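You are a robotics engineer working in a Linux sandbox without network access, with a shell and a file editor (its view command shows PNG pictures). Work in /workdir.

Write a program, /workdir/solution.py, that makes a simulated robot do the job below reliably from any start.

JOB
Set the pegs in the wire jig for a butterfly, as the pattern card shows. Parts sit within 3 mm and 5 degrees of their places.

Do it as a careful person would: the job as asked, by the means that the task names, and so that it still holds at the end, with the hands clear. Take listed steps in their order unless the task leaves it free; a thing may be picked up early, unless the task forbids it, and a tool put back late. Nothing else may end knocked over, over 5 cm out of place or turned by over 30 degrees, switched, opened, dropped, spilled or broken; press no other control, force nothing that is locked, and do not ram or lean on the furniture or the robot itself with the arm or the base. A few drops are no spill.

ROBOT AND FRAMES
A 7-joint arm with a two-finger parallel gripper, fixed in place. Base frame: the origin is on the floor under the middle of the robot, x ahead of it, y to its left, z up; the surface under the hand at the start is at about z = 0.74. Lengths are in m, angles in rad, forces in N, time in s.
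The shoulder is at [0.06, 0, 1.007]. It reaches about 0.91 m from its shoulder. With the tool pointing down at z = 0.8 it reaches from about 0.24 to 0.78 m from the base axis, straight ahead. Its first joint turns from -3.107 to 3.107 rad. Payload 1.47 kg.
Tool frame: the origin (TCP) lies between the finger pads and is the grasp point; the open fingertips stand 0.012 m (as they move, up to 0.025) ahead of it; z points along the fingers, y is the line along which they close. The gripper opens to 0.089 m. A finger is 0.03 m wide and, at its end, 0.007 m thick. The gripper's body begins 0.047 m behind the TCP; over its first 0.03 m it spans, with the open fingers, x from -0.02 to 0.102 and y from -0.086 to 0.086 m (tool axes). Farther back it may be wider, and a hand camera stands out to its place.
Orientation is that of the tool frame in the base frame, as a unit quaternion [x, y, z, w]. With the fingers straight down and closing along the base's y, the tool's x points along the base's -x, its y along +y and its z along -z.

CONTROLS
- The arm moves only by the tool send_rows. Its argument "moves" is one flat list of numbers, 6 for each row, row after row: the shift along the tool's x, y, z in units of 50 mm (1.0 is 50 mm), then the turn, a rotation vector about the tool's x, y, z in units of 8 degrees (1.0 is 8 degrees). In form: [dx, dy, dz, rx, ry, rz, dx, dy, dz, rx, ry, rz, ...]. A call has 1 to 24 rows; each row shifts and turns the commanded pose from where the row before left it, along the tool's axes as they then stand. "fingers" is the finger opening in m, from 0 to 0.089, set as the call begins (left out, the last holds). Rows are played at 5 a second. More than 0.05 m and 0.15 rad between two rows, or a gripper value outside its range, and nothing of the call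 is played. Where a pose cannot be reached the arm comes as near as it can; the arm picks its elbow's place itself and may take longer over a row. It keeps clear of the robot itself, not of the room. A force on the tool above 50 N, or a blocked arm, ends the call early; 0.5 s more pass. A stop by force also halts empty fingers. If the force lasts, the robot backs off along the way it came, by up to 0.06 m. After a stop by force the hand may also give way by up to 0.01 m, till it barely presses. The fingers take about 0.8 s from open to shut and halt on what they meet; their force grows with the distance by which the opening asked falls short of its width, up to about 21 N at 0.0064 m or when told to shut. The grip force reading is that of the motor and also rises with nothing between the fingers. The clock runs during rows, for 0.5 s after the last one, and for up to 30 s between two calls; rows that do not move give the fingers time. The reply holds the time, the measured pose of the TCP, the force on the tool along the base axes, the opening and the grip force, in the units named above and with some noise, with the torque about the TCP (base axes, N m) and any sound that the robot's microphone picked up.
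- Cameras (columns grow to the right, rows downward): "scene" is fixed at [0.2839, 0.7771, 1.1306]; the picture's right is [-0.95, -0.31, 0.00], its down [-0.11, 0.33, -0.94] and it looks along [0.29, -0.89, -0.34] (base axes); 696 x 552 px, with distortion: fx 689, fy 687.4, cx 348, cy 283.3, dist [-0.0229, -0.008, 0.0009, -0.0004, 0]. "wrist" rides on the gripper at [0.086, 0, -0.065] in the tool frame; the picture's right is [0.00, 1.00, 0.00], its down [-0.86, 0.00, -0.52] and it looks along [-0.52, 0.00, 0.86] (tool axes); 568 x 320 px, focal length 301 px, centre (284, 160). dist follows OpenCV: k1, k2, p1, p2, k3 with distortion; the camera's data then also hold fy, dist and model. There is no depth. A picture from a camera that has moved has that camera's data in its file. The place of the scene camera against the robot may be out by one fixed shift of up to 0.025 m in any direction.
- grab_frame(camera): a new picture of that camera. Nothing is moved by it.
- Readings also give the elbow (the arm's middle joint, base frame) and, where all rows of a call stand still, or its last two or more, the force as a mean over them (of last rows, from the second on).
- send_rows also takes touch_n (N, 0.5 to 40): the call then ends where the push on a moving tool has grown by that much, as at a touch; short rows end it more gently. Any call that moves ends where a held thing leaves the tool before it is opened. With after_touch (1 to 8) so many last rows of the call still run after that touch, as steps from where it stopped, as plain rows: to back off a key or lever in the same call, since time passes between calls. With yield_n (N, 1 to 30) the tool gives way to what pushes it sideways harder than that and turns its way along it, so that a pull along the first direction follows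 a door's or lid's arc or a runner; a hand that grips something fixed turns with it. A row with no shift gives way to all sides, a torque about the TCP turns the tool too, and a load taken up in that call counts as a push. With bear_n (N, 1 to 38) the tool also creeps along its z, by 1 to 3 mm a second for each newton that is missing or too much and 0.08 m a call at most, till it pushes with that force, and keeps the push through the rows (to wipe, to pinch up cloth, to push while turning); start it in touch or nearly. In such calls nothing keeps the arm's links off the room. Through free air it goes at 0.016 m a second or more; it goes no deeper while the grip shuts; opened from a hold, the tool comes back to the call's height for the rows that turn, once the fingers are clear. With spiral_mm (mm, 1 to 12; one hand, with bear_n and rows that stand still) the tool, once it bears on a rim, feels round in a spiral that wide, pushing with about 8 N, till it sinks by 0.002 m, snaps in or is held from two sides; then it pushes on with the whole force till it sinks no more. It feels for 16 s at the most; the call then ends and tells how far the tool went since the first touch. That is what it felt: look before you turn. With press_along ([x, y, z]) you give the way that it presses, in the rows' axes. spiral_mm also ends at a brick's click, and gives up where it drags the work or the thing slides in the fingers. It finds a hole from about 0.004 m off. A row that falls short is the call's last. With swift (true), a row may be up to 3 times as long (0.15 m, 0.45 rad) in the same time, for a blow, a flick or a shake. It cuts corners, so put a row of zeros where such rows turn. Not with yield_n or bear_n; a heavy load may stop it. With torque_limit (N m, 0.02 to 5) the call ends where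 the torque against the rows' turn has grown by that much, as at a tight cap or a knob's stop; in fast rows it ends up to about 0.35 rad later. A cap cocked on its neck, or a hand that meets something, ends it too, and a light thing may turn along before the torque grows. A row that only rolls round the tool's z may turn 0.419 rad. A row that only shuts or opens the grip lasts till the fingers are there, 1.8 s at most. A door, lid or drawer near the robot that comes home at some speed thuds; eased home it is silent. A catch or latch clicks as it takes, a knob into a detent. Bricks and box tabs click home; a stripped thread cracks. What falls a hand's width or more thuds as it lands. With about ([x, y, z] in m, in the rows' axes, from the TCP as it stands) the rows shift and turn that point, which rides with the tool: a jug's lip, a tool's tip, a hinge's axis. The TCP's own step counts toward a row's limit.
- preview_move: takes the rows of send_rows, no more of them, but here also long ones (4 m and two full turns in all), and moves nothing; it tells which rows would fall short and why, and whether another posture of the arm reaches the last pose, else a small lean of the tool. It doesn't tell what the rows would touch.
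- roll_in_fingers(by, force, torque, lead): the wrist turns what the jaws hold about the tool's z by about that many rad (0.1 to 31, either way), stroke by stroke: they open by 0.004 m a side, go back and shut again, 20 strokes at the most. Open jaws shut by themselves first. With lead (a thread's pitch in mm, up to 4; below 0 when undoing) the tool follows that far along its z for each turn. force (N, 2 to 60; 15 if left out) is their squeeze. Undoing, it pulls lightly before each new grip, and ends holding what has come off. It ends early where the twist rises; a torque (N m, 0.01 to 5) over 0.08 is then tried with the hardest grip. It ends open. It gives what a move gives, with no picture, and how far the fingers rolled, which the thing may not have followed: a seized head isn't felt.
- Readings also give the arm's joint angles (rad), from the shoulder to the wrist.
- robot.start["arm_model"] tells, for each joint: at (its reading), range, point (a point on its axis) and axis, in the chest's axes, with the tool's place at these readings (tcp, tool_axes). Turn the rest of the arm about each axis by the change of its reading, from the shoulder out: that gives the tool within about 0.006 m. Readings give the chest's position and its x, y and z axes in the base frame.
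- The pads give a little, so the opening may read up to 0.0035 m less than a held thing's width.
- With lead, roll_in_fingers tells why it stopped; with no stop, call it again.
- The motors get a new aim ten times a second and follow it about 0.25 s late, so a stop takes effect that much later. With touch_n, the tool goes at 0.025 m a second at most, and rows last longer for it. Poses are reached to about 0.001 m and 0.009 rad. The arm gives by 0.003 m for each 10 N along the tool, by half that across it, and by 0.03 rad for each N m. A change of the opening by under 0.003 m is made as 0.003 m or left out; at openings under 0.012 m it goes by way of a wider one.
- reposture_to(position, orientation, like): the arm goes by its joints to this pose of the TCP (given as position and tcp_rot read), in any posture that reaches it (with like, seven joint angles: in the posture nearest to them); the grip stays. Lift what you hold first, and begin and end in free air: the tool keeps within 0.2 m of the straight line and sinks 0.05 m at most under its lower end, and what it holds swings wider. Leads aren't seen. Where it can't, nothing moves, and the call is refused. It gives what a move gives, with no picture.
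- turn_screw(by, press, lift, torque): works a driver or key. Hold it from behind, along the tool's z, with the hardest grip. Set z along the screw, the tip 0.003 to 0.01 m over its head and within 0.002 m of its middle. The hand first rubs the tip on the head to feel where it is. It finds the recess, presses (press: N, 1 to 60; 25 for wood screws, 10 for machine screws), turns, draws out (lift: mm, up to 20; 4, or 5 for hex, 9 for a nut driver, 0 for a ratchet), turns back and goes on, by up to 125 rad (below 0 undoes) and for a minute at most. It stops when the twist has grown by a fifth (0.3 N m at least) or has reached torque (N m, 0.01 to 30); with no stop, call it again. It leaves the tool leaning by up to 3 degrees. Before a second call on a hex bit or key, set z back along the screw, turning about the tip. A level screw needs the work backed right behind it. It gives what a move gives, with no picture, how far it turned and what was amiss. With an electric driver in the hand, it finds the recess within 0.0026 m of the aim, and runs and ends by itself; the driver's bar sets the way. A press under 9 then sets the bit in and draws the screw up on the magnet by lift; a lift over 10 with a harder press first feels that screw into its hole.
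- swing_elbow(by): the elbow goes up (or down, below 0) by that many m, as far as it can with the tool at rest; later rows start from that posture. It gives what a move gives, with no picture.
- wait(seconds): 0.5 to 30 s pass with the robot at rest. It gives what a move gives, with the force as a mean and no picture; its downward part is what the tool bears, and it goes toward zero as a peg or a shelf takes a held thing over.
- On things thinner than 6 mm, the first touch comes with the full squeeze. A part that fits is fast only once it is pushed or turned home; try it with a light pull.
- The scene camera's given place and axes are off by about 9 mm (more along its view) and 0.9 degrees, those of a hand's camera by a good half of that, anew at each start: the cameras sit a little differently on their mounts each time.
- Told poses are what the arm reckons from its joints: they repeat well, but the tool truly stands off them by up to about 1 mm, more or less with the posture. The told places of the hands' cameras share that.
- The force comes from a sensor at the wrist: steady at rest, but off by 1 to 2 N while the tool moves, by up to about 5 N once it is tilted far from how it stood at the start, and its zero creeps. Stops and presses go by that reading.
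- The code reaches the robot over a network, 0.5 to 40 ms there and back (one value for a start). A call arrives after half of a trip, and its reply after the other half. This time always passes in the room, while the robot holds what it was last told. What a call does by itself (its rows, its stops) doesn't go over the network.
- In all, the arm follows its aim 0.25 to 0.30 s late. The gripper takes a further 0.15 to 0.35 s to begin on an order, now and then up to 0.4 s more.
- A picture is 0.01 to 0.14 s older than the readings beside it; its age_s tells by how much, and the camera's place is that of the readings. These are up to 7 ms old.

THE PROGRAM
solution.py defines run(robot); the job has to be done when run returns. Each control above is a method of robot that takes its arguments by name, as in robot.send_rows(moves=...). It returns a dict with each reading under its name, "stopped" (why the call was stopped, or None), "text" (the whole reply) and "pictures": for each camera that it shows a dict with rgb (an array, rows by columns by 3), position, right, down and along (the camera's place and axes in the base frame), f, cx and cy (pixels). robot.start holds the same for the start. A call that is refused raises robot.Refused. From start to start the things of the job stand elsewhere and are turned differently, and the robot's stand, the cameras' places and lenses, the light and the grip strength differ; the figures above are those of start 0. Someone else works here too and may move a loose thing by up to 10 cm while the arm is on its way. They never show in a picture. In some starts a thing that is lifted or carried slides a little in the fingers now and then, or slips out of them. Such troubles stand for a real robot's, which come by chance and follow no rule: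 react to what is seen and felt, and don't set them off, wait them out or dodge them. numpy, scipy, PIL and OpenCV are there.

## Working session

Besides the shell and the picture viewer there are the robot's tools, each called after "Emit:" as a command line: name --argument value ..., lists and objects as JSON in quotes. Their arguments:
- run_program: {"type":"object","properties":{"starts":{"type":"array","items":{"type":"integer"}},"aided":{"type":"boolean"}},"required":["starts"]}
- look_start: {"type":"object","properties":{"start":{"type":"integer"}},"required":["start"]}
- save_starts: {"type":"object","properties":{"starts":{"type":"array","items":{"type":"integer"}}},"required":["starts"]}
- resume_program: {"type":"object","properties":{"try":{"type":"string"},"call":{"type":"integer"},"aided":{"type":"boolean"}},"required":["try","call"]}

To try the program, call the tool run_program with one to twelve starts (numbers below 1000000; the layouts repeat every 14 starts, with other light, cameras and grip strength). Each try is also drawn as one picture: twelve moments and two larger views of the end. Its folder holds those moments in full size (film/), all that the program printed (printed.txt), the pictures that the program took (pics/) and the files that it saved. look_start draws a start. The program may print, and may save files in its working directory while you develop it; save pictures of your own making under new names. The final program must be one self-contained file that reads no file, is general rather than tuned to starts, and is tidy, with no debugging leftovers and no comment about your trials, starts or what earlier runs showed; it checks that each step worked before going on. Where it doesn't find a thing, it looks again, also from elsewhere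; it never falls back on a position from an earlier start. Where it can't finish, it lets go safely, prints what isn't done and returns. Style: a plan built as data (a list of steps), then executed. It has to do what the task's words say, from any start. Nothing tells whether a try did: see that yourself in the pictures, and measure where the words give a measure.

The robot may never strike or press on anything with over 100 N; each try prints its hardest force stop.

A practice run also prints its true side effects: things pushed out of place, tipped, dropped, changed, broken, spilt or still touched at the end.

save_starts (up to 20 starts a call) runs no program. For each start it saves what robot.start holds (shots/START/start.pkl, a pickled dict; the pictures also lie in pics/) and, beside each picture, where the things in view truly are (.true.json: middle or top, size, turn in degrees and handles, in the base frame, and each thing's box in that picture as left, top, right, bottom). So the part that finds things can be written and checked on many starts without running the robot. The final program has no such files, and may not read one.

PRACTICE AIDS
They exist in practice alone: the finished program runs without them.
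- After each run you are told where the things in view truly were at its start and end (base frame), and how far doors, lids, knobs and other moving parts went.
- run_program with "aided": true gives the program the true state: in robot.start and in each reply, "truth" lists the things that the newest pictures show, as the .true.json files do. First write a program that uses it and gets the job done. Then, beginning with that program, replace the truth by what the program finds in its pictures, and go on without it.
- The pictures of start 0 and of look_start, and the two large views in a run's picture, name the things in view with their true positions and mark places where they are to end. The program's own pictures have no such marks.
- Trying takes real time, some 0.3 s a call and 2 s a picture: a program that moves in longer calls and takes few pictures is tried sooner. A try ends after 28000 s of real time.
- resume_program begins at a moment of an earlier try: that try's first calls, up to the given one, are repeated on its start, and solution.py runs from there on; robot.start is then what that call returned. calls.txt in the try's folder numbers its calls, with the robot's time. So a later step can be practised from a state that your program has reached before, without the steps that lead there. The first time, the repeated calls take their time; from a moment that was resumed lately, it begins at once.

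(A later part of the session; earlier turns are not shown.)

```bash
cd /workdir && cat src/e_arm.py src/f_plan.py
```

```text
# ---------------------------------------------------------------- moving

class Arm:
    """The robot's controls, with moves given as poses in the base frame."""

    def __init__(self, robot):
        self.robot = robot
        self.reply = robot.start
        self.kinematics = Kinematics(robot.start)
        self.aim = Pose(self.pose.p, self.kinematics.tool.R)
        self.calibration = Calibration(self.aim.inverse() @ told_camera(robot.start["pictures"]["wrist"]))

    @property
    def pose(self):
        return Pose(np.array(self.reply["position"], float), Rotation.from_quat(self.reply["tcp_rot"]).as_matrix())

    @property
    def joints(self):
        return np.array(self.reply["joint angles"], float)

    @property
    def opening(self):
        return self.reply["gripper_width"]

    @property
    def force(self):
        return np.array(self.reply["wrist_force"], float)

    def picture(self):
        time.sleep(0.3)
        picture = self.robot.grab_frame(camera="wrist")["pictures"]["wrist"]
        return View(picture, self.opening, self.calibration)

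    def rest(self, seconds=0.5):
        self.reply = self.robot.wait(seconds=seconds)

    def fingers(self, opening):
        self.reply = self.robot.send_rows(moves=[0.0] * 18, fingers=float(np.clip(opening, 0, FULL_OPENING)))

    def move(self, goal, step=0.03, **options):
        """Go along a straight line. Returns why the arm stopped on the way, or None."""
        start = self.aim
        shift, spin = goal.p - start.p, turn_vector(start.R.T @ goal.R)
        count = int(max(1, np.ceil(np.linalg.norm(shift) / step), np.ceil(np.linalg.norm(spin) / 0.12)))
        rows = [np.r_[shift @ start.R @ turn(spin * i / count) / 0.05, spin / (8 * DEG)] / count for i in range(count)]
        for first in range(0, count, 24):
            self.reply = self.robot.send_rows(moves=np.ravel(rows[first:first + 24]).tolist(), **options)
            if self.reply["stopped"]:
                self.aim = self.pose
                if "on the row's line" in self.reply["stopped"] and np.linalg.norm(spin) < 0.01:
                    self.aim = Pose(start.p + unit(shift) * np.dot(self.pose.p - start.p, unit(shift)), goal.R)
                return self.reply["stopped"]
        self.aim = goal
        return None

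    def swing(self, goal, joints):
        """Go by the joints through free air."""
        self.reply = self.robot.reposture_to(position=goal.p.tolist(), like=joints.tolist(),
                                             orientation=Rotation.from_matrix(goal.R).as_quat().tolist())
        self.aim = self.pose if self.reply["stopped"] else goal
        return self.reply["stopped"]

    def feel_for_hole(self):
        """Press straight down and feel round in a small spiral till the tool sinks."""
        self.reply = self.robot.send_rows(moves=[0.0] * 12, bear_n=4, spiral_mm=4, press_along=(-self.aim.R[2]).tolist())
        self.aim = Pose(self.pose.p, self.aim.R)
# ---------------------------------------------------------------- planning grips and ways

CRUISE = 60 * MM
GRIP_PLAY = 10 * MM
PLACING_WEIGHT = 2


def stacked(poses, points):
    """The tool's points in the base frame, for each of the poses."""
    return np.array([pose.outward(points) for pose in poses])


def body_points(opening, held):
    return hand_corners(opening) if held is None else np.vstack([hand_corners(opening), held.surface()])


def clearance(poses, opening, table, boxes, pegs=()):
    """For each pose of the tool, how far the hand stays from the boxes, the pegs and the sides of the work area."""
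    corners = stacked(poses, hand_corners(opening))
    room = WORK_WIDTH - np.abs(corners[..., 1] - table.middle[1]).max(axis=1)
    for box in boxes:
        room = np.minimum(room, box.distance(corners).min(axis=1))
    points = np.vstack([box.outline() for box in boxes] + [peg.surface() for peg in pegs] + [np.zeros((1, 3))])
    local = np.array([pose.inward(points) for pose in poses])
    for low, high in finger_boxes(opening) + BODY_BOXES:
        near = np.nonzero(((local > np.array(low) - 0.03) & (local < np.array(high) + 0.03)).all(axis=2))
        np.minimum.at(room, near[0], box_distance(local[near], low, high))
    return room


def aloft(pose, opening, held, table):
    """The pose lifted till the hand and what it holds are above everything on the table."""
    return pose.shifted(UP * max(0, table.z + CRUISE - pose.outward(body_points(opening, held))[:, 2].min()))


def in_free_air(poses, opening, held, table, slack=10 * MM):
    """For each pose, whether the hand and what it holds are above the things on the table and clear of the card."""
    points, card = stacked(poses, body_points(opening, held)), [table.card] if table.card else []
    free = (points[..., 2].min(axis=1) > table.z + CRUISE - slack) & (clearance(poses, opening, table, card) > 20 * MM - slack)
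    return free & (table.card.distance(points).min(axis=1) > 20 * MM - slack) if card else free


def find_way(kinematics, start, goal, opening, held, table, depth=4):
    """Stops on the way between two (pose, joints), so that the joints' straight paths stay in free air."""
    positions, axes = kinematics.forward(np.linspace(start[1], goal[1], 15))[:2]
    poses = [Pose(p, R) for p, R in zip(positions, axes)]
    if in_free_air(poses[1:-1], opening, held, table).all():
        return [goal]
    between = aloft(Pose((start[0].p + goal[0].p) / 2, axes[7]), opening, held, table)
    inward = -unit(between.p * [1, 1, 0])
    options = [between.shifted(UP * up + inward * back) for back in (0, 0.03, -0.05, 0.07, 0.13) for up in (0.01, 0.05)]
    joints, reached = kinematics.solve(options)
    usable = np.flatnonzero(reached & in_free_air(options, opening, held, table, 0))
    if not depth or not len(usable):
        raise Trouble("there is no free way for the arm")
    stop = options[usable[0]], joints[usable[0]]
    return (find_way(kinematics, start, stop, opening, held, table, depth - 1)
            + find_way(kinematics, stop, goal, opening, held, table, depth - 1))


def tool_pose(peg, held, closing):
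    """The tool's pose at which the held peg is where this peg is, with the fingers closing about along that line."""
    def frame(peg, y):
        x = unit(np.cross(y, peg.axis))
        return Pose(peg.middle, np.c_[x, np.cross(peg.axis, x), peg.axis])
    return frame(peg, closing) @ frame(held, np.array([0.0, 1.0, 0.0])).inverse()


def tool_poses(peg, held):
    """Such poses all round the peg's axis, as far as the fingers point more down than sideways."""
    side, other = across(peg.axis)
    poses = [tool_pose(peg, held, np.cos(roll) * side + np.sin(roll) * other) for roll in np.arange(0, 360, 15) * DEG]
    return [pose for pose in poses if pose.R[2, 2] < -np.cos(62 * DEG) and abs(pose.R[2, 1]) < np.sin(35 * DEG)]


def grips(colour, slant):
    """Ways to hold a peg with its pin at that angle to the fingers, as (cost, peg in the tool's frame)."""
    tip, axis = fingertip(2 * HEAD_RADIUS[colour]), np.array([np.sin(slant), 0, np.cos(slant)])
    middles = np.array([(x * MM, 0, tip - back * MM) for x in range(-12, 13, 2) for back in range(-4, 11)])
    line = middles[:, None] + axis * np.linspace(-0.5, 0.5, 41)[:, None] * HEAD_LENGTH
    between = (np.abs(line[..., 0]) < 14 * MM) & (line[..., 2] < tip - 0.3 * MM)
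    length = between.mean(axis=1) * HEAD_LENGTH
    depth = np.where(between, np.minimum(tip - line[..., 2], 15 * MM - np.abs(line[..., 0])), 0).max(axis=1)
    cost = (np.maximum(13 * MM - length, 0) / (5 * MM)) ** 2 + (np.maximum(6 * MM - depth, 0) / (3 * MM)) ** 2
    cost += 0.4 * np.abs(middles[:, 0]) / (12 * MM)
    return [(cost[i], Peg(colour, middles[i], axis)) for i in np.argsort(cost) if length[i] > 6.5 * MM and depth[i] > 3 * MM]


def fitting_grips(peg, goal, table):
    """A choice of grips that keep the fingers off the flat tops under the peg and under its goal, the best first."""
    corners, choice = hand_corners(2 * peg.radius), []
    for slant in np.arange(-180, 180, 15) * DEG:
        options = grips(peg.colour, slant)
        middles = np.array([held.middle for _, held in options])
        gaps, leans = [], 0
        for place, weight in ((peg, 1), (goal, PLACING_WEIGHT)):
            poses = tool_poses(place, options[0][1])
            if poses:
                R = min(poses, key=lambda pose: pose.R[2, 2]).R
                gaps.append(place.middle[2] + (corners @ R[2]).min() - middles @ R[2] - table.height(place.middle))
                leans += weight * lean_cost(R)
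        if len(gaps) == 2:
            gap = np.min(gaps, axis=0)
            costs = np.array([cost for cost, _ in options]) + 0.5 * np.maximum(1 - gap / (2.5 * MM), 0) ** 2
            kept = []
            for i in np.argsort(costs):
                if gap[i] > 0.8 * MM and all(np.linalg.norm(middles[i] - middles[k]) > 3.5 * MM for k in kept):
                    kept.append(i)
            choice += [(costs[i] + leans, costs[i], options[i][1]) for i in kept[:7]]
    return sorted(choice, key=lambda grip: grip[0])


def lean_cost(R):
    return (np.arccos(np.clip(-R[2, 2], -1, 1)) / (45 * DEG)) ** 2 + 2 * R[2, 1] ** 2


def rate_poses(kinematics, place, held, opening, table, others):
    """The usable tool poses for a held peg at that place, with their joint angles and their costs."""
    poses = tool_poses(place, held)
    poses = [pose for pose in poses if pose.outward(hand_corners(opening))[:, 2].min() > table.z + 0.5 * MM]
    if not poses:
        return [], np.zeros((0, 7)), np.zeros(0)
    room = np.minimum(clearance(poses, opening, table, table.boxes, others), 0.02)
    lifted = [aloft(pose, opening, held, table) for pose in poses]
    usable = (room > 1.5 * MM) & in_free_air(lifted, FULL_OPENING, held, table, 5 * MM)
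    joints = np.zeros((len(poses), 7))
    if usable.any():
        low, low_reached = kinematics.solve(poses + lifted)
        joints, high = np.split(low, 2)
        usable &= low_reached.reshape(2, -1).all(axis=0) & (np.abs(joints - high).max(axis=1) < 0.6)
    costs = np.array([lean_cost(pose.R) for pose in poses]) + 1.5 * np.maximum(1 - room / (7 * MM), 0) ** 2 + 0.2 * (1 - room / 0.02)
    return [pose for pose, fine in zip(poses, usable) if fine], joints[usable], costs[usable]


@dataclass
class Carry:
    """How one peg gets from where it is to its goal with a single grip."""
    cost: float
    goal: Peg
    held: Peg
    opening: float
    pick: Pose
    place: Pose


def plan_carry(kinematics, peg, goal, table, limit=np.inf):
    """The cheapest carry of a peg to that goal, if there is one that costs less than the limit."""
    others, best = [other for other in table.pegs if other is not peg], None
    for least, grip_cost, held in fitting_grips(peg, goal, table):
        if least > limit - 0.45:
            break
        for play in (GRIP_PLAY, GRIP_PLAY / 2):
            opening = 2 * peg.radius + play
            picks, pick_joints, pick_costs = rate_poses(kinematics, peg, held, opening, table, others)
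            if picks:
                break
        else:
            continue
        places, place_joints, place_costs = rate_poses(kinematics, goal, held, 2 * peg.radius + GRIP_PLAY, table, others)
        costs = pick_costs[:, None] + PLACING_WEIGHT * place_costs + 0.1 * np.abs(pick_joints[:, None] - place_joints).max(axis=2)
        costs += grip_cost + (play < GRIP_PLAY)
        if costs.size and costs.min() < limit:
            i, k = np.unravel_index(costs.argmin(), costs.shape)
            limit, best = costs.min(), Carry(costs.min(), goal, held, opening, picks[i], places[k])
    return best


def free_spots(table, near):
    """Points on the bare table in front of the things, those with the most room and nearest to a point first."""
    spots = np.array([(table.middle[0] - back, table.middle[1] + y, table.z)
                      for back in (0.17, 0.21) for y in np.arange(-0.28, 0.29, 0.07)])
    room = np.min([thing.distance(spots) for thing in table.boxes + table.pegs], axis=0)
    return spots[np.argsort(np.maximum(0.07 - room, 0) * 20 + np.linalg.norm(spots - near, axis=1))]


def plan_step(kinematics, peg, seat, table):
    """The next carry for a peg: into its hole if one grip does that well, else to a spot where it is easier to take."""
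    seat = replace(seat, middle=seat.middle + 2 * MM * UP)
    best = plan_carry(kinematics, peg, seat, table)
    if best and best.cost < 4:
        return best
    spots, limit = free_spots(table, peg.middle)[:3], best.cost - 3 if best else np.inf
    goals = [Peg(peg.colour, spots[0] + UP * (PIN_LENGTH + HEAD_LENGTH / 2), -UP)]
    goals += [Peg(peg.colour, spot + UP * peg.radius, heading(np.arctan2(spot[1], spot[0]) + side * DEG))
              for spot in spots for side in (45, -45)]
    rest = replace(table, loose=[other for other in table.loose if other is not peg])
    for goal in goals:
        first = plan_carry(kinematics, peg, goal, table, limit)
        second = first and plan_carry(kinematics, goal, seat, rest, limit + 3 - first.cost)
        if second:
            limit, best = first.cost + second.cost - 4, first
    return best
```

```bash
cd /workdir && cat src/g_job.py; cat x_dev.py; cat r_load.py
```

```text
# ---------------------------------------------------------------- the job

VIEW_YAWS, VIEW_LEANS = (angles.ravel() * DEG for angles in np.meshgrid(np.arange(-180, 180, 15), np.arange(-60, 41, 10)))

# Views as (x, y, z of the target from the jig's middle, distance, heading in degrees, degrees from straight down).
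SEARCH_VIEWS = [(0, 0, 0, 0.42, -15, 30), (0, 0.15, 0, 0.42, -15, 30), (0, -0.15, 0, 0.42, -15, 30),
                (0.08, 0.05, 0, 0.40, 15, 40), (-0.12, 0, 0, 0.36, -15, 20)]
CARD_VIEWS = [(0.22, y, z, distance, -15, 66) for distance, z in ((0.47, 0.11), (0.55, 0.14)) for y in (0.04, 0.14, -0.08)]
CALIBRATION_VIEWS = [(0, 0, 0, 0.26, -15, 30), (0, 0, 0, 0.19, -15, 55), (0, 0, 0, 0.20, -90, 20), (0, 0, 0, 0.17, -135, 30),
                     (0, 0, 0, 0.21, 180, -15), (0, 0, 0, 0.20, 180, 10), (0, 0, 0, 0.21, 90, 30), (0, 0, 0, 0.17, 30, 30)]
JIG_VIEWS = [(0, 0, 0, 0.27, 180, 0), (-0.03, 0, 0, 0.25, -15, 30), (0, 0, 0, 0.24, 90, 30), (0, 0, 0, 0.24, -90, 30)]
BLOCK_VIEWS = [(x, side * y, 0, distance, yaw * (side if abs(yaw) == 90 else 1), pitch) for side in (1, -1)
               for x, y, distance, yaw, pitch in ((0, 0.26, 0.28, -15, 30), (0, 0.23, 0.26, 90, 25), (0, 0.27, 0.28, 180, 0),
                                                  (0.03, 0.26, 0.25, 180, 25), (0, 0.31, 0.26, -90, 25))]
WIDER_VIEWS = [(x, y, 0, 0.28, yaw, pitch) for x in (-0.17, 0.13) for y in (-0.38, -0.14, 0.14, 0.38)
               for yaw, pitch in ((180, 0), (-90 * np.sign(y), 25))]


@dataclass
class Step:
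    """Set a peg of this colour in this hole."""
    hole: str
    colour: str


class Job:
    def __init__(self, robot):
        self.arm = Arm(robot)
        self.table = Table(middle=np.array([0.60, 0.03, TABLE_Z + JIG_SIZE[2]]))
        self.pattern = {}
        self.held = None

    # ------------------------------------------------------------ getting about

    def rise(self):
        self.arm.move(aloft(self.arm.aim, self.arm.opening, self.held, self.table))

    def travel(self, goal):
        """Go through free air to a pose in free air."""
        arm = self.arm
        if not in_free_air([arm.aim], arm.opening, self.held, self.table, 4 * MM)[0]:
            self.rise()
        joints = arm.kinematics.solve([goal])[0][0]
        for stop in find_way(arm.kinematics, (arm.aim, arm.joints), (goal, joints), arm.opening, self.held, self.table):
            if stopped := arm.swing(*stop):
                raise Trouble(f"the arm was stopped on its way ({stopped})")

    def look(self, target, distance, cost):
        """A picture of the target from that far. cost(rays, yaws) rates the ways of looking at it."""
        mount = self.arm.calibration.mount
        axes = np.array([tool_axes(yaw, lean) for yaw, lean in zip(VIEW_YAWS, VIEW_LEANS)])
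        rays = axes @ mount.R @ unit(np.array([0, -0.12, 1]))
        order = np.argsort(cost(rays, VIEW_YAWS))
        for some in np.array_split(order, 6):
            poses = [aloft(Pose(target - distance * rays[i] - axes[i] @ mount.p, axes[i]), self.arm.opening, self.held, self.table)
                     for i in some]
            usable = self.arm.kinematics.solve(poses)[1] & in_free_air(poses, self.arm.opening, self.held, self.table, 1 * MM)
            if usable.any():
                self.travel(poses[usable.argmax()])
                return self.arm.picture()
        raise Trouble("the camera can't be brought to look there")

    def look_from(self, origin, x, y, z, distance, yaw, pitch):
        wanted = heading(yaw * DEG) * np.sin(pitch * DEG) - UP * np.cos(pitch * DEG)
        return self.look(origin + [x, y, z], distance,
                         lambda rays, yaws: np.linalg.norm(rays - wanted, axis=1) + 0.12 * np.abs(wrap(yaws - yaw * DEG)))

    # ------------------------------------------------------------ finding things

    def search_jig(self, stretch):
        """Look for the jig from high up. Returns the picture that shows it."""
        for spec in SEARCH_VIEWS:
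            view = self.look_from(self.table.middle, *spec)
            pose = find_jig(view, self.table.z + JIG_SIZE[2], stretch)
            if pose:
                self.table.jig = jig_at(fit_holes(view, pose, GRID * PITCH, HOLE_RADIUS)[0])
                return view
        raise Trouble("the jig wasn't found")

    def search_card(self):
        """Find the card and read it. Returns the picture that shows it."""
        for spec in CARD_VIEWS:
            view = self.look_from(self.table.middle, *spec)
            reading = read_card(view, self.table.middle + [0.24, 0, 0.11])
            if reading and reading[1]:
                self.table.card, self.pattern = reading
                return view
        raise Trouble("the pattern card couldn't be read")

    def get_bearings(self):
        """Find the jig and the card, and calibrate the camera on the jig's holes."""
        table, calibration = self.table, self.arm.calibration
        self.arm.fingers(FULL_OPENING)
        self.search_jig(0.15)
        table.middle = table.jig.pose.p.copy()
        card_view, card_camera = (view := self.search_card()), view.camera
        sightings = []
        for spec in CALIBRATION_VIEWS:
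            view = self.look_from(table.jig.pose.p, *spec)
            pose = find_jig(view, table.jig.pose.p[2], 0.15, table.jig.pose)
            if pose:
                pose, agreeing = fit_holes(view, pose, GRID * PITCH, HOLE_RADIUS, free_tilt=True)
                if agreeing >= 15 and (not sightings or same_plate(pose, table.jig.pose, 0.02)):
                    sightings.append((view, pose))
                    calibration.correction, pose, _ = solve_hand_eye(sightings, pose)
                    table.jig = jig_at(pose)
        if len(sightings) < 5:
            raise Trouble("the camera couldn't be calibrated on the jig")
        calibration.cast = colour_cast([view for view, _ in sightings], table.jig.pose)
        table.z, table.middle = table.jig.pose.p[2] - JIG_SIZE[2], table.jig.pose.p.copy()
        table.card.pose = card_view.told @ calibration.correction @ card_camera.inverse() @ table.card.pose

    def track_jig(self, view):
        """Follow the jig in a picture. Returns whether it was there."""
        table = self.table
        pose, agreeing = fit_holes(view, table.jig.pose, GRID * PITCH, HOLE_RADIUS, free_tilt=True)
        if agreeing < 8 or not same_plate(pose, table.jig.pose, 4 * MM):
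            return False
        table.jig = jig_at(level_pose(*pose.p, pose.yaw))
        return True

    def check_jig(self):
        """Find the jig and see which pegs of the pattern stand in it. Returns the pictures."""
        table = self.table
        view = self.look_from(table.jig.pose.p, *JIG_VIEWS[0])
        pose = find_jig(view, table.z + JIG_SIZE[2], 0.02, table.jig.pose)
        if pose:
            table.jig = jig_at(pose)
        else:
            view = self.search_jig(0.02)
        views = [self.look_from(table.jig.pose.p, *spec) for spec in JIG_VIEWS[1:]] + [view]
        if not any(self.track_jig(view) for view in views):
            raise Trouble("the jig has moved")
        table.seated = {hole: colour for hole, colour in self.pattern.items() if is_seated(table.seat(hole, colour), views, table)}
        return views

    def survey(self):
        """Look over the table till all the pegs that the pattern needs are accounted for."""
        table = self.table
        self.arm.fingers(FULL_OPENING)
        table.loose, views = [], self.check_jig()
        for specs in (BLOCK_VIEWS, WIDER_VIEWS):
            if not Counter(self.pattern.values()) - Counter(peg.colour for peg in table.pegs):
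                return
            views += [self.look_from(table.middle, *spec) for spec in specs]
            table.blocks = find_blocks(views, table)
            table.loose += find_pegs(views, table, table.pegs)

    def inspect(self, peg):
        """Look closely at a loose peg from two sides. Returns the peg as it is, and the pictures."""
        table, views = self.table, []

        def cost(rays, yaws):
            eyes = peg.middle - 0.15 * rays
            hidden = np.array([max(box.hides(eye, peg.surface()).mean() for box in table.boxes) for eye in eyes])
            apart = [np.linalg.norm(rays - unit(peg.middle - view.camera.p), axis=1) for view in views]
            return (3 * hidden + np.abs(rays[:, 2] + np.cos(36 * DEG)) * 3 + 0.05 * np.abs(wrap(yaws - self.arm.aim.yaw - np.pi))
                    + sum(3 * np.maximum(0.85 - gap, 0) for gap in apart))
        for _ in range(2):
            views.append(self.look(peg.middle, 0.15, cost))
        seen, score = fit_resting(peg.colour, peg.middle, views, table, 9 * MM)
        if score < LEAST_SUPPORT:
            raise Trouble(f"a {peg.colour} peg isn't where it was")
        table.loose[table.loose.index(peg)] = seen
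        return seen, views

    # ------------------------------------------------------------ handling pegs

    def check_hold(self):
        if abs(self.arm.opening - 2 * self.held.radius + 0.5 * MM) > 2.5 * MM:
            colour, self.held = self.held.colour, None
            raise Trouble(f"the {colour} peg isn't between the fingers")

    def pick(self, peg, carry, views):
        arm, table = self.arm, self.table
        self.travel(aloft(carry.pick, FULL_OPENING, None, table))
        view = arm.picture()
        seen = fit_outline(peg, [view], table.in_sight, np.eye(6, 3) * [1.5 * MM, 1.5 * MM, 0.4 * MM])
        if table.in_sight(view, peg.head_points()).mean() > 0.5 and agreement(seen, [view], table.in_sight) < 0.4:
            raise Trouble(f"the {peg.colour} peg has moved")
        goal = carry.pick.shifted(seen.middle - peg.middle)
        arm.fingers(carry.opening)
        arm.move(goal.shifted(arm.aim.p[2] * UP - goal.p[2] * UP))
        if arm.move(goal, touch_n=2.5):
            if arm.pose.p[2] > goal.p[2] + 2.5 * MM:
                raise Trouble(f"the fingers met something on the way to the {peg.colour} peg")
            arm.move(arm.aim.shifted(0.7 * MM * UP))
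        arm.fingers(0)
        held = seen.carried(arm.pose.inverse())
        self.held = Peg(peg.colour, held.middle * [1, 0, 1], unit(held.axis * [1, 0, 1]))
        table.loose.remove(peg)
        self.check_hold()
        self.rise()
        self.check_hold()

    def see_held(self, view):
        """Bring the place of the peg in the fingers up to date."""
        self.check_hold()
        seen, score = fit_held(self.held, view)
        if score > 0.4:
            self.held = seen

    def pose_for(self, goal, carry):
        return tool_pose(goal, self.held, carry.place.R[:, 1])

    def let_go(self):
        radius, self.held = self.held.radius, None
        self.arm.fingers(2 * radius + GRIP_PLAY)
        self.rise()
        self.arm.fingers(FULL_OPENING)

    def hover(self, goal, carry):
        """Carry the peg to above its goal. Returns the picture from there."""
        self.travel(aloft(self.pose_for(goal, carry), self.arm.opening, self.held, self.table))
        self.check_hold()
        view = self.arm.picture()
        self.see_held(view)
        return view

    def check_room(self, pose):
        if clearance([pose], self.arm.opening + GRIP_PLAY, self.table, self.table.boxes, self.table.pegs)[0] < -1.5 * MM:
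            raise Trouble(f"the {self.held.colour} peg has slid too far in the fingers")

    def lower(self, pose, lift, further):
        """Come down from above on a pose, and on past it till something is touched."""
        arm = self.arm
        arm.move(aloft(pose, arm.opening, self.held, self.table))
        if not arm.move(pose.shifted(lift * UP), touch_n=3):
            arm.move(pose.shifted(-further * UP), step=4 * MM, touch_n=2.5)
        self.check_hold()

    def set_down(self, carry):
        self.hover(carry.goal, carry)
        pose = self.pose_for(carry.goal, carry)
        self.check_room(pose)
        self.lower(pose, 5 * MM, 4 * MM)
        self.table.loose.append(self.held.carried(self.arm.pose))
        self.let_go()

    def insert(self, step, carry):
        arm, table = self.arm, self.table

        def depth():
            return table.hole(step.hole)[2] - self.held.carried(arm.pose).tip[2]
        view = self.hover(table.seat(step.hole, step.colour), carry)
        for attempt in range(3):
            if not self.track_jig(view):
                raise Trouble("the jig has moved")
            pose = self.pose_for(table.seat(step.hole, step.colour), carry)
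            self.check_room(pose.shifted(3 * MM * UP))
            self.lower(pose, PIN_LENGTH + 4 * MM, 3 * MM)
            if depth() < 6.5 * MM:
                arm.feel_for_hole()
                self.check_hold()
            if depth() > 6.5 * MM:
                break
            self.rise()
            view = arm.picture()
            self.see_held(view)
        else:
            raise Trouble(f"the {step.colour} peg didn't go into {step.hole}")
        self.let_go()
        view = arm.picture()
        if not (self.track_jig(view) and is_seated(table.seat(step.hole, step.colour), [view], table)):
            raise Trouble(f"the {step.colour} peg isn't seen to stand in {step.hole}")
        table.seated[step.hole] = step.colour

    def do(self, step):
        """Bring a peg of the step's colour into its hole, by way of the bare table if one grip can't do it."""
        table = self.table
        candidates = [peg for peg in table.loose if peg.colour == step.colour]
        if not candidates:
            raise Trouble(f"no {step.colour} peg was found for {step.hole}")
        peg = min(candidates, key=lambda peg: peg.tilt)
        for _ in range(4):
            peg, views = self.inspect(peg)
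            carry = plan_step(self.arm.kinematics, peg, table.seat(step.hole, step.colour), table)
            if not carry:
                break
            self.pick(peg, carry, views)
            if table.height(carry.goal.middle) > table.z:
                return self.insert(step, carry)
            self.set_down(carry)
            peg = table.loose[-1]
        raise Trouble(f"there is no way to bring the {step.colour} peg to {step.hole}")

    def make_plan(self):
        """The steps that are still to do; those that can take a standing peg come first."""
        tilts = {colour: sorted(peg.tilt for peg in self.table.loose if peg.colour == colour) for colour in HEAD_RADIUS}
        steps = [Step(hole, colour) for hole, colour in self.pattern.items() if hole not in self.table.seated]
        return sorted(steps, key=lambda step: round(tilts[step.colour].pop(0), 1) if tilts[step.colour] else np.inf)

    def put_aside(self):
        """Free the hand: what it holds goes down on the bare table."""
        if self.held:
            self.rise()
            spot = free_spots(self.table, self.arm.aim.p)[0]
            pose = self.arm.aim.shifted((spot - self.held.carried(self.arm.aim).middle) * [1, 1, 0])
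            self.travel(pose)
            lowest = pose.outward(body_points(self.arm.opening, self.held))[:, 2].min()
            self.arm.move(pose.shifted((self.table.z - 8 * MM - lowest) * UP), touch_n=2.5)
            self.let_go()
        self.rise()


def run(robot):
    job = Job(robot)
    for attempt in range(12):
        try:
            job.put_aside()
            if not job.pattern or attempt == 0:
                job.get_bearings()
            job.survey()
            plan = job.make_plan()
            if not plan:
                print("All pegs stand in the jig as the card shows.")
                return
            for step in plan:
                job.do(step)
        except (Trouble, robot.Refused) as trouble:
            print(f"Trouble: {trouble}")
    print("Not done:", [hole for hole in job.pattern if hole not in job.table.seated])
# ---- development instrumentation
import pickle,traceback
np.set_printoptions(suppress=True,linewidth=200,precision=1)
LOG=open('log.txt','w'); DEV=dict(shots=[],truth=[],t0=time.time(),job=None,events=[])
def log(*a):
    j=DEV['job']; print('%4.0f %4.0f #%d'%(time.time()-DEV['t0'],j.arm.reply['time'] if j else 0,len(DEV['shots'])-1),*a,file=LOG,flush=True)
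def tru(peg):
    c=peg.middle+5*MM*peg.axis; T=[t for t in DEV['truth'] if t['name']==peg.colour+' jig peg']
    if not T: return ''
    t=min(T,key=lambda t:np.linalg.norm(c-t['centre'])); return 'err %s tilt %.0f/%d'%((c-t['centre'])*1000,peg.tilt/DEG,t['tilt'])
def ps(p): return '%s %s t%.0f'%(p.colour,(p.middle*1000).round(),p.tilt/DEG)
def hs(h): return 'x%.1f y%.1f z%.1f g%.1f'%(*(h.middle*1000),np.arctan2(h.axis[0],h.axis[2])/DEG)
def _picture(self):
    time.sleep(0.3); r=self.robot.grab_frame(camera='wrist'); p=r['pictures']['wrist']; DEV['truth']=r.get('truth',[])
    DEV['shots'].append(dict(pic=dict(p,rgb=None),w=self.opening,truth=DEV['truth'],held=DEV['job'].held and vars(DEV['job'].held).copy(),who=[f.name for f in traceback.extract_stack()[-6:-1]]))
    v=View(p,self.opening,self.calibration); v.index=len(DEV['shots'])-1; return v
Arm.picture=_picture
def wrapf(owner,name,after):
    f=getattr(owner,name) if owner else globals()[name]
    def g(*a,**k):
        r=f(*a,**k); after(r,*a); return r
    if owner: setattr(owner,name,g)
    else: globals()[name]=g
def _init(r,self,robot): DEV['job']=self
wrapf(Job,'__init__',_init)
def plain(t): return dict(middle=t.middle,z=t.z,jig=(t.jig.pose.p,t.jig.pose.R),card=(t.card.pose.p,t.card.pose.R),blocks=[(b.pose.p,b.pose.R) for b in t.blocks],loose=[vars(p).copy() for p in t.loose],seated=dict(t.seated))
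def event(kind,**k): DEV['events'].append(dict(kind=kind,shot=len(DEV['shots'])-1,table=plain(DEV['job'].table),**k))
def _bear(r,j):
    c=j.arm.calibration; T=[t for t in DEV['truth'] if t['name']=='wire jig']
    log('cal',c.correction.p*1000,turn_vector(c.correction.R)/DEG,'cast',c.cast*100,'jig',j.table.jig.pose.p*1000,T and T[0]['centre'])
wrapf(Job,'get_bearings',_bear)
def _survey(r,j): event('survey'); log('survey seated',len(j.table.seated),'blocks',len(j.table.blocks),'loose',[ps(p) for p in j.table.loose])
wrapf(Job,'survey',_survey)
def _insp(r,j,p): event('inspect',peg=vars(p).copy()); log('inspect',ps(r[0]),'moved',(r[0].middle-p.middle)*1000,tru(r[0]))
wrapf(Job,'inspect',_insp)
wrapf(None,'plan_step',lambda c,*a: log('  plan',c and 'c%.1f %s -> %s lean %.0f>%.0f'%(c.cost,hs(c.held),ps(c.goal),np.arccos(min(1,-c.pick.R[2,2]))/DEG,np.arccos(min(1,-c.place.R[2,2]))/DEG)))
wrapf(Job,'pick',lambda r,j,*a: log('  picked',hs(j.held),'w',j.arm.opening))
def _fh(r,h,v): event('held',held=vars(h).copy()); log('  held',hs(r[0]),'s%.2f'%r[1],tru(r[0].carried(v.tool)),'| before',tru(h.carried(v.tool)))
wrapf(None,'fit_held',_fh)
def _low(r,j,p,*a): log('  lowered',(j.arm.pose.p-p.p)*1000,j.arm.force,bool(j.arm.reply['stopped']))
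wrapf(Job,'lower',_low)
wrapf(Arm,'feel_for_hole',lambda r,a: log('  SPIRAL',a.reply.get('the tool went since the first touch'),str(a.reply['stopped'])[:70]))
wrapf(Job,'insert',lambda r,j,s,c: log('  done',s.hole,tru(j.table.seat(s.hole,s.colour))))
def _ti(self,m): Exception.__init__(self,m); log('TROUBLE',m); DEV['job'].table.card and event('trouble',text=m)
Trouble.__init__=_ti
_run=run
def run(robot):
    try: _run(robot)
    finally:
        j=DEV['job']; c=j.arm.calibration; log('end',len(j.table.seated))
        pickle.dump(dict(shots=DEV['shots'],events=DEV['events'],mount=(c.mount.p,c.mount.R),corr=(c.correction.p,c.correction.R),cast=c.cast,start={k:v for k,v in robot.start.items() if k!='pictures'}),open('data.pkl','wb'))
from t_load import *
from t_show import crop
class Run:
    def __init__(s,name):
        s.dir=glob.glob(f'runs/{name}')[0]; s.d=pickle.load(open(s.dir+'/data.pkl','rb')); s.files=sorted(glob.glob(s.dir+'/pics/*_wrist.png'),key=lambda f:int(os.path.basename(f).split('_')[0]))[1:]
        s.C=Calibration(Pose(*s.d['mount']),Pose(*s.d['corr']),s.d['cast']); s.events=s.d['events']; s.shots=s.d['shots']
        assert len(s.files)==len(s.shots),(len(s.files),len(s.shots))
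    def view(s,k):
        sh=s.shots[k]; return View(dict(sh['pic'],rgb=cv2.imread(s.files[k])[:,:,::-1]),sh['w'],s.C)
    def table(s,e):
        t=e['table']; return Table(t['middle'],t['z'],jig_at(Pose(*t['jig'])),Box(Pose(*t['card']),*CARD_BOUNDS),[block_at(Pose(*b)) for b in t['blocks']],[Peg(**p) for p in t['loose']],dict(t['seated']))
    def ev(s,kind): return [e for e in s.events if e['kind']==kind]
    def true(s,k,peg):
        c=peg.middle+5*MM*peg.axis; T=[t for t in s.shots[k]['truth'] if t['name']==peg.colour+' jig peg']
        return min(T,key=lambda t:np.linalg.norm(c-t['centre'])) if T else None
    def sheet(s,ks,cols=3,scale=.7,out='v/a.png'):
        ims=[]
        for k in ks:
            im=cv2.resize(cv2.imread(s.files[k]),None,fx=scale,fy=scale,interpolation=cv2.INTER_AREA); cv2.putText(im,str(k),(2,14),0,.5,(0,0,255),1); ims.append(im)
        cv2.imwrite(out,grid(ims,cols))
```

```bash
cd /workdir && ls runs && cat runs/011*/log.txt | cut -c1-170 | head -120; cat runs/011*/printed.txt | cut -c1-250 | head -20
```

```text
002_start1
003_start0
004_start0
005_start0
006_start1
006_start10
006_start11
006_start12
006_start2
006_start3
006_start4
006_start5
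006_start6
006_start7
006_start8
006_start9
007_start4
008_start0
009_start0
010_start0
011_start0
  19   27 #9 cal [-4.4 -0.8  2.3] [-0.2 -0.1 -0.3] cast [ 4.2  0.1 -4.3] jig [576.1  12.5 755.3] [0.575, 0.012, 0.748]
 121  148 #39 survey seated 0 blocks 2 loose ['yellow [658. 236. 758.] t38', 'yellow [ 614. -395.  758.] t36', 'blue [ 627. -158.  759.] t0', 'blue [546. 358. 759.] t0', 
 131  175 #41 inspect red [650. 351. 759.] t0 moved [-0.3  0.3 -0.2] err [ 0.8  0.9 -1. ] tilt 0/0
 131  175 #41   plan c0.5 x0.0 y0.0 z21.5 g0.0 -> red [567.  78. 768.] t0 lean 0>0
 138  188 #42   picked x0.1 y0.0 z21.5 g0.1 w 0.016
 140  190 #43   held x-0.3 y-0.0 z22.0 g-2.2 s0.91 err [ 1.5  0.7 -2. ] tilt 2/1 | before err [ 0.9  0.6 -1.6] tilt 0/1
 142  195 #43   lowered [0.5 0.3 5.1] [ 0.8 -0.8 -0.3] True
 149  203 #43   SPIRAL [-0.0011, -0.0005, -0.0003] stopped in row 2: it sank and bears again, or is held from two sides; 
 152  207 #44   done E1 err [ 1.6  0.7 -0.6] tilt 0/0
 159  218 #46 inspect blue [545. 358. 759.] t0 moved [-0.7  0.2 -0. ] err [ 0.2  1.  -1. ] tilt 0/0
 160  218 #46   plan c0.6 x-4.0 y0.0 z21.4 g0.0 -> blue [613.  62. 767.] t0 lean 0>0
 162  222 #47 TROUBLE the blue peg has moved
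 270  343 #77 survey seated 1 blocks 2 loose ['yellow [658. 236. 758.] t38', 'yellow [ 614. -395.  758.] t36', 'blue [ 627. -158.  759.] t0', 'blue [489. 365. 752.] t90',
 283  374 #79 inspect blue [ 626. -157.  759.] t0 moved [-0.2  0.3  0.2] err [ 1.4  0.5 -0.7] tilt 0/0
 283  374 #79   plan c0.4 x0.0 y0.0 z21.4 g0.0 -> blue [614.  62. 767.] t0 lean 0>0
 288  384 #80   picked x0.4 y0.0 z21.3 g-0.1 w 0.0247
 290  385 #81   held x-0.3 y-0.0 z21.7 g-0.2 s0.91 err [ 0.9  0.8 -1.2] tilt 0/0 | before err [ 0.9  1.4 -0.8] tilt 0/0
 293  390 #81   lowered [-0.4 -0.1  7.6] [-0.3 -0.8 -0.4] True
 298  396 #81   SPIRAL [-0.0013, -0.0008, 0.0002] stopped in row 2: it sank and bears again, or is held from two sides; 
 301  400 #82   done C2 err [ 1.2  0.6 -0.7] tilt 0/0
 305  406 #84 inspect red [ 664. -275.  759.] t0 moved [-0.1  0.4 -0.3] err [ 1.3  0.8 -0.9] tilt 0/0
 306  406 #84   plan c0.5 x0.0 y0.0 z21.5 g0.0 -> red [660.  47. 767.] t0 lean 0>0
 314  423 #85   picked x-0.3 y-0.0 z21.5 g-0.1 w 0.016
 316  425 #86   held x-0.3 y-0.1 z21.9 g-1.9 s0.87 err [ 0.9  0.6 -2.1] tilt 2/0 | before err [ 0.7  0.5 -1.7] tilt 0/0
 320  431 #86   lowered [0.2 0.3 0. ] [ 0.2 -0.9  0.1] True
 323  435 #87   done A3 err [ 0.8  0.5 -0.8] tilt 0/0
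 327  441 #89 inspect red [617. 180. 767.] t0 moved [-0.1 -0.5 -0.6] err [ 1.1  0.1 -1.3] tilt 0/0
 328  441 #89   plan c0.5 x-2.0 y0.0 z23.5 g0.0 -> red [486.  22. 767.] t0 lean 0>0
 336  457 #90   picked x-2.6 y0.0 z23.0 g-0.2 w 0.016
 338  459 #91   held x-2.6 y-0.0 z23.5 g-2.1 s0.96 err [ 1.  -0.7 -2.6] tilt 2/0 | before err [ 1.  -0.5 -2.1] tilt 0/0
 340  463 #91   lowered [-0.  -0.1  7.7] [-0.1 -1.6 -0.3] True
 345  469 #91   SPIRAL [-0.001, -0.0003, -0.0091] stopped in row 2: it sank and bears again, or is held from two sides; 
 348  473 #92   done J3 err [ 0.6  0.1 -0.4] tilt 0/0
 353  480 #94 inspect black [662. 175. 759.] t0 moved [-0.3  0.2 -0.1] err [ 1.2  0.8 -1.4] tilt 0/0
 353  480 #94   plan c0.6 x-4.0 y0.0 z21.4 g0.0 -> black [598.  16. 768.] t0 lean 0>0
 359  491 #95   picked x-3.9 y-0.0 z21.6 g0.2 w 0.0106
 361  493 #96   held x-6.9 y0.1 z22.6 g-10.6 s0.69 err [-2.   0.1 -2.4] tilt 11/0 | before err [ 2.   0.2 -1.5] tilt 0/0
 364  498 #96   lowered [1.1 0.5 7.7] [-0.1 -1.   0. ] True
 380  515 #96   SPIRAL [0.0008, 0.001, 0.0] None
 382  516 #97   held x-6.7 y0.1 z22.3 g-7.7 s0.75 err [-0.9 -0.1 -2.8] tilt 3/11 | before err [-1.3 -0.1 -3.1] tilt 0/11
 385  521 #97   lowered [-1.7 -0.6  7.9] [ 0.1 -0.8  0.4] True
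 391  527 #97   SPIRAL [-0.0027, 0.0006, -0.0093] stopped in row 2: it sank and bears again, or is held from two sides; 
 394  532 #98   done D4 err [ 0.9  0.7 -0.8] tilt 0/0
 400  542 #100 inspect black [514. 313. 759.] t1 moved [ 0.2 -0.1  0.1] err [ 1.3  0.5 -1.1] tilt 1/0
 400  542 #100   plan c0.5 x-4.0 y0.0 z21.4 g0.0 -> black [554.  10. 767.] t0 lean 1>0
 407  556 #101   picked x-4.3 y-0.0 z21.9 g-0.0 w 0.0106
 410  558 #102   held x-5.2 y0.0 z23.1 g-10.7 s0.87 err [ 1.9 -1.1 -2.2] tilt 11/0 | before err [ 1.   0.4 -1.1] tilt 0/0
 413  564 #102   lowered [ 0.2 -0.5  7.6] [ 0.3 -1.   0.1] True
 422  573 #102   SPIRAL [-0.0007, -0.0005, -0.01] stopped in row 2: it sank and bears again, or is held from two sides; 
 425  577 #103   done F4 err [ 1.2  0.4 -0.6] tilt 0/0
 431  586 #105 TROUBLE a black peg isn't where it was
 477  639 #119 survey seated 6 blocks 2 loose ['yellow [658. 236. 758.] t38', 'yellow [ 614. -395.  758.] t36', 'blue [489. 365. 752.] t90', 'red [ 515. -274.  747.] t90'
 485  659 #121 inspect black [ 520. -311.  759.] t0 moved [-0.3  0.2  0.7] err [ 1.6  0.2 -0.6] tilt 0/0
 487  659 #121   plan c1.2 x-8.0 y0.0 z20.4 g-15.0 -> black [673. -41. 768.] t0 lean 15>15
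 493  672 #122   picked x-8.3 y-0.0 z20.3 g-15.0 w 0.0106
 495  674 #123   held x-10.4 y-0.1 z23.6 g-15.6 s0.68 err [ 2.6  1.2 -4.7] tilt 1/1 | before err [ 1.4  0.6 -1. ] tilt 0/1
 498  678 #123   lowered [0.5 0.3 5.3] [0.6 0.4 0.7] True
 501  681 #123   SPIRAL [0.0001, 0.0003, -0.0084] stopped in row 2: it sank and bears again, or is held from two sides; 
 504  686 #124   done A7 err [ 1.1  0.2 -0.9] tilt 0/0
 508  692 #126 inspect black [ 519. -241.  759.] t0 moved [-0.2 -0.   0.3] err [ 1.3  0.2 -0.9] tilt 0/0
 510  692 #126   plan c1.1 x-8.0 y0.0 z20.4 g-15.0 -> black [607. -50. 767.] t0 lean 15>15
 515  704 #127   picked x-8.4 y-0.0 z20.2 g-15.1 w 0.0106
 517  705 #128   held x-7.3 y-0.1 z20.3 g-18.1 s0.78 err [-0.1 -0.2 -1. ] tilt 3/0 | before err [ 0.5  0.3 -1.2] tilt 0/0
 521  711 #128   lowered [0.5 0.2 8.2] [ 0.4 -0.3  0.3] True
 524  714 #128   SPIRAL [-0.0006, 0.0002, -0.0081] stopped in row 2: it sank and bears again, or is held from two sides; 
 527  719 #129   done D7 err [ 0.8 -0.2 -0.7] tilt 0/0
 531  725 #131 inspect yellow [ 613. -395.  757.] t40 moved [-0.4 -0.2 -0.4] err [ 0.2  0.5 -1.6] tilt 40/37
 532  725 #131   plan c3.4 x12.0 y0.0 z24.8 g45.0 -> yellow [644.  -0. 767.] t0 lean 5>45
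 538  737 #132   picked x11.9 y-0.0 z24.8 g44.8 w 0.0357
 541  741 #133   held x12.1 y-0.1 z23.1 g44.7 s0.97 err [ 1.6  2.3 -0.8] tilt 0/3 | before err [ 0.9  1.1 -1.9] tilt 0/3
 544  747 #133   lowered [-0.5 -0.2 10.2] [ 0.5 -0.6  0.6] True
 549  751 #133   SPIRAL [0.0006, 0.0011, -0.0091] stopped in row 2: it sank and bears again, or is held from two sides; 
 552  755 #134   done B5 err [ 1.7  0.4 -0.8] tilt 0/0
 556  761 #136 inspect yellow [658. 235. 758.] t39 moved [-0.4 -0.3 -0.1] err [ 0.7  0.3 -0.7] tilt 39/39
 559  761 #136   plan c1.8 x8.0 y0.0 z21.8 g30.0 -> yellow [514. -18. 767.] t0 lean 9>30
 565  774 #137   picked x7.8 y0.0 z21.6 g29.9 w 0.0357
 567  777 #138   held x7.3 y-0.0 z21.8 g30.5 s0.97 err [ 0.2  0.2 -1. ] tilt 1/1 | before err [-0.2  0.4 -1.1] tilt 0/1
 570  782 #138   lowered [-0.4 -0.4  7.7] [ 0.4 -1.   0. ] True
 590  800 #138   SPIRAL [-0.002, -0.0005, -0.0001] None
 593  805 #139   done H5 err [ 1.7  0.6 -0.7] tilt 0/0
 599  814 #141 inspect blue [489. 365. 752.] t90 moved [-0.4  0.   0. ] err [ 0.6  0.3 -0.9] tilt 90/90
 600  814 #141   plan c0.2 x0.0 y0.0 z17.4 g-90.0 -> blue [406. 293. 752.] t90 lean 0>0
 606  827 #142   picked x-0.1 y0.0 z17.2 g-89.9 w 0.0247
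 608  830 #143   held x-2.8 y0.1 z17.9 g-88.5 s1.00 err [ 0.6  1.7 -1.7] tilt 88/90 | before err [ 0.2 -1.1 -0.9] tilt 90/90
 611  835 #143   lowered [ 0.   0.2 -0.6] [ 0.4 -0.5  0.7] True
 616  844 #145 inspect blue [400. 292. 752.] t90 moved [-6.3 -0.6  1.1] err [ 0.7 -0.1 -0.7] tilt 90/90
 619  844 #145   plan c4.1 x0.0 y0.0 z26.4 g30.0 -> blue [526.  50. 767.] t0 lean 60>30
 627  865 #146   picked x-1.2 y0.0 z26.7 g30.1 w 0.0243
 673  927 #160 survey seated 10 blocks 2 loose ['blue [408. 292. 752.] t90', 'red [ 515. -274.  747.] t90', 'black [514. 223. 745.] t90', 'black [ 515. -354.  745.] t90']
 681  946 #162 inspect blue [408. 292. 752.] t90 moved [-0.5  0.   0. ] err [ 1.5  0.2 -0.1] tilt 90/90
 683  946 #162   plan c4.1 x-2.0 y0.0 z26.4 g30.0 -> blue [526.  50. 768.] t0 lean 60>30
 691  964 #163   picked x-2.4 y-0.0 z26.6 g30.1 w 0.0243
 748 1026 #177 survey seated 10 blocks 2 loose ['blue [408. 292. 752.] t90', 'red [ 515. -274.  747.] t90', 'black [514. 223. 745.] t90', 'black [ 515. -354.  745.] t90']
 759 1044 #179 inspect blue [407. 292. 752.] t90 moved [-0.9 -0.2  0.1] err [1.1 0.4 0.1] tilt 90/90
 762 1044 #179   plan c4.1 x0.0 y0.0 z26.4 g30.0 -> blue [526.  50. 767.] t0 lean 60>30
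 774 1063 #180   picked x-0.3 y0.0 z26.6 g29.9 w 0.0243
 833 1125 #194 survey seated 10 blocks 2 loose ['blue [408. 292. 752.] t90', 'red [ 514. -274.  747.] t90', 'black [514. 223. 745.] t90', 'black [ 515. -354.  745.] t90']
 844 1143 #196 inspect blue [407. 292. 752.] t90 moved [-0.6 -0.1  0.4] err [ 1.4 -0.1  0.2] tilt 90/90
 846 1143 #196   plan c4.1 x0.0 y0.0 z26.4 g30.0 -> blue [526.  50. 767.] t0 lean 60>30
 858 1162 #197   picked x-0.4 y0.0 z26.8 g29.8 w 0.0243
 926 1224 #211 survey seated 10 blocks 2 loose ['blue [408. 292. 752.] t90', 'red [ 515. -274.  747.] t90', 'black [514. 223. 745.] t90', 'black [ 515. -354.  745.] t90']
 939 1241 #213 inspect blue [408. 292. 752.] t90 moved [-0.5 -0.2  0.2] err [0.8 0.5 0.1] tilt 90/90
 942 1241 #213   plan c4.1 x0.0 y0.0 z26.4 g30.0 -> blue [526.  50. 767.] t0 lean 60>30
 959 1261 #214   picked x-0.5 y0.0 z26.6 g29.7 w 0.0243
1033 1323 #228 survey seated 10 blocks 2 loose ['blue [408. 292. 752.] t90', 'red [ 514. -274.  747.] t90', 'black [514. 223. 745.] t90', 'black [ 515. -354.  745.] t90']
1045 1343 #230 inspect blue [407. 291. 752.] t90 moved [-0.5 -0.3  0.1] err [1.2 0.4 0.1] tilt 90/90
1048 1343 #230   plan c4.1 x0.0 y0.0 z26.4 g30.0 -> blue [526.  50. 767.] t0 lean 60>30
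1060 1363 #231   picked x-0.4 y-0.0 z26.4 g29.9 w 0.0243
1114 1425 #245 survey seated 10 blocks 2 loose ['blue [407. 292. 752.] t90', 'red [ 515. -274.  747.] t90', 'black [514. 223. 745.] t90', 'black [ 515. -354.  745.] t90']
1123 1444 #247 inspect blue [407. 292. 752.] t90 moved [-0.5 -0.1  0.2] err [0.8 0.  0.1] tilt 90/90
1126 1444 #247   plan c4.1 x0.0 y0.0 z26.4 g30.0 -> blue [526.  50. 767.] t0 lean 60>30
1135 1464 #248   picked x-0.8 y0.0 z26.3 g29.9 w 0.0243
1193 1530 #262 survey seated 10 blocks 2 loose ['blue [408. 292. 752.] t90', 'red [ 515. -274.  748.] t90', 'black [514. 223. 745.] t90', 'black [ 515. -354.  745.] t90']
1205 1550 #264 inspect blue [407. 292. 752.] t90 moved [-0.5 -0.1 -0. ] err [ 1.1  0.8 -0.1] tilt 90/90
1208 1550 #264   plan c4.1 x-2.0 y0.0 z26.4 g30.0 -> blue [526.  50. 768.] t0 lean 60>30
1218 1569 #265   picked x-2.2 y-0.0 z26.2 g30.0 w 0.0243
1280 1631 #279 survey seated 10 blocks 2 loose ['blue [408. 292. 752.] t90', 'red [ 515. -274.  747.] t90', 'black [514. 223. 745.] t90', 'black [ 515. -354.  745.] t90']
1295 1651 #281 inspect blue [407. 292. 752.] t90 moved [-0.5 -0.2  0.3] err [1.  0.4 0.2] tilt 90/90
1298 1651 #281   plan c4.1 x0.0 y0.0 z26.4 g30.0 -> blue [526.  50. 768.] t0 lean 60>30
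1313 1671 #282   picked x-0.4 y0.0 z26.7 g29.9 w 0.0247
Trouble: the blue peg has moved
Trouble: a black peg isn't where it was
Trouble: it found no way there; nothing moved
Trouble: it found no way there; nothing moved
Trouble: it found no way there; nothing moved
Trouble: it found no way there; nothing moved
Trouble: it found no way there; nothing moved
Trouble: it found no way there; nothing moved
Trouble: it found no way there; nothing moved
Trouble: it found no way there; nothing moved
Trouble: it found no way there; nothing moved
Trouble: it found no way there; nothing moved
Not done: ['G2', 'E5', 'F7', 'J7']
```

View /workdir/start0/pics/000_scene.png

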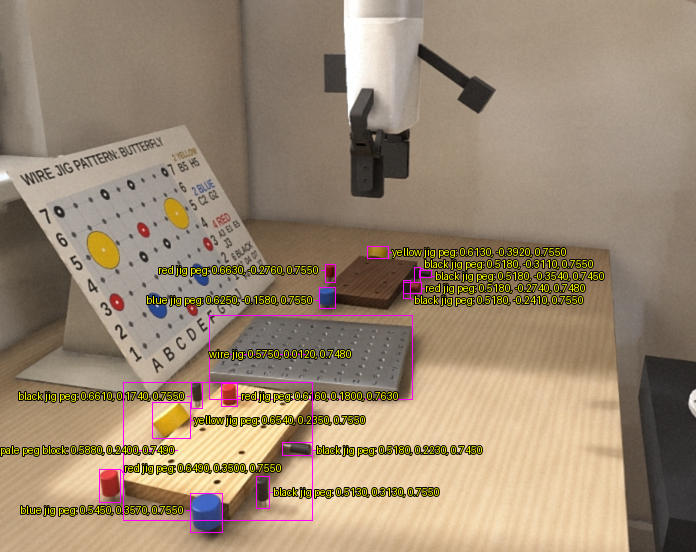

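```bash
cd /workdir && grep -n -i "refus\|no way" runs/011*/calls.txt | head -3 | cut -c1-400; n=$(grep -n -i "refus\|no way" runs/011*/calls.txt | head -1 | cut -d: -f1); sed -n "$((n-4)),$((n+3))p" runs/011*/calls.txt | cut -c1-330; cat t_plan.py
```

```text
from t_load import *
import time,sys
def truth_table(d):
    tb=Table(d['J'].p,z=.74,jig=jig_at(level_pose(*d['J'].p[:2],.756,d['J'].yaw))); tb.card=read_card(d['views'][1],d['J'].p+[.22,0,.11])[0]
    B=[t for t in d['things'] if 'block' in t['name']]
    tb.blocks=[block_at(level_pose(*t['centre'][:2],.758,t['yaw']*DEG)) for t in B]
    vs=[v for v in d['views'][2:] if v]
    for t in d['things']:
        if 'jig peg' in t['name']:
            col=t['name'].split()[0]; c=np.array(t['centre'])
            if t['tilt'] in(0,180): ax=-UP*np.cos(t['tilt']*DEG); tb.loose.append(Peg(col,c-5*MM*ax,ax))
            else:
                p,s=fit_resting(col,np.r_[c[:2],.756],vs,tb,9*MM); ax=unit(p.axis*[1,1,0])*np.sin(t['tilt']*DEG)-UP*np.cos(t['tilt']*DEG); tb.loose.append(Peg(col,c-5*MM*ax,ax))
    return tb
PAT={'E1': 'red', 'C2': 'blue', 'G2': 'blue', 'A3': 'red', 'J3': 'red', 'D4': 'black', 'F4': 'black', 'B5': 'yellow', 'E5': 'red', 'H5': 'yellow', 'A7': 'black', 'D7': 'black', 'F7': 'black', 'J7': 'black'}
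if __name__=='__main__':
  for i in map(int,sys.argv[1:]):
    d=load(i,True,('card','block','peg')); tb=truth_table(d); K=Kinematics(d['start']); todo=dict(PAT); print('--',i)
    for peg in sorted(tb.loose,key=lambda p:p.tilt):
        name=[n for n,c in todo.items() if c==peg.colour][0]; todo.pop(name); line='%s %s t%d %s:'%(peg.colour[:3],(peg.middle[:2]*1000).round(),peg.tilt/DEG,name); n=0;big=False
        while True:
            t=time.time(); c=plan_step(K,peg,tb.seat(name,peg.colour),tb); n+=1
            if c is None or n>3: line+=' NONE'; big=True; tb.loose.remove(peg); break
            line+=' [c%.1f g%d x%d b%d lean%d>%d o%d %.1fs]'%(c.cost,round(np.arctan2(c.held.axis[0],c.held.axis[2])/DEG),round(c.held.middle[0]*1000),round((fingertip(2*peg.radius)-c.held.middle[2])*1000),round(np.arccos(-c.pick.R[2,2].clip(-1,1))/DEG),round(np.arccos(-c.place.R[2,2].clip(-1,1))/DEG),round((c.opening-2*peg.radius)*1000),time.time()-t)
            big|=c.cost>1.5
            tb.loose.remove(peg)
            if tb.height(c.goal.middle)>.75: tb.seated[name]=peg.colour; break
            peg=c.goal; tb.loose.append(peg)
        if big or i==0: print(line)sed: invalid option -- '4'
Usage: sed [OPTION]... {script-only-if-no-other-script} [input-file]...

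  -n, --quiet, --silent
                 suppress automatic printing of pattern space
      --debug
                 annotate program execution
  -e script, --expression=script
                 add the script to the commands to be executed
  -f script-file, --file=script-file
                 add the contents of script-file to the commands to be executed
  --follow-symlinks
                 follow symlinks when processing in place
  -i[SUFFIX], --in-place[=SUFFIX]
                 edit files in place (makes backup if SUFFIX supplied)
  -l N, --line-length=N
                 specify the desired line-wrap length for the 'l' command
  --posix
                 disable all GNU extensions.
  -E, -r, --regexp-extended
                 use extended regular expressions in the script
                 (for portability use POSIX -E).
  -s, --separate
                 consider files as separate rather than as a single,
                 continuous long stream.
      --sandbox
                 operate in sandbox mode (disable e/r/w commands).
  -u, --unbuffered
                 load minimal amounts of data from the input files and flush
                 the output buffers more often
  -z, --null-data
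                 separate lines by NUL characters
      --help     display this help and exit
      --version  output version information and exit

If no -e, --expression, -f, or --file option is given, then the first
non-option argument is taken as the sed script to interpret.  All
remaining arguments are names of input files; if no input files are
specified, then the standard input is read.

GNU sed home page: <https://www.gnu.org/software/sed/>.
General help using GNU software: <https://www.gnu.org/gethelp/>.
```

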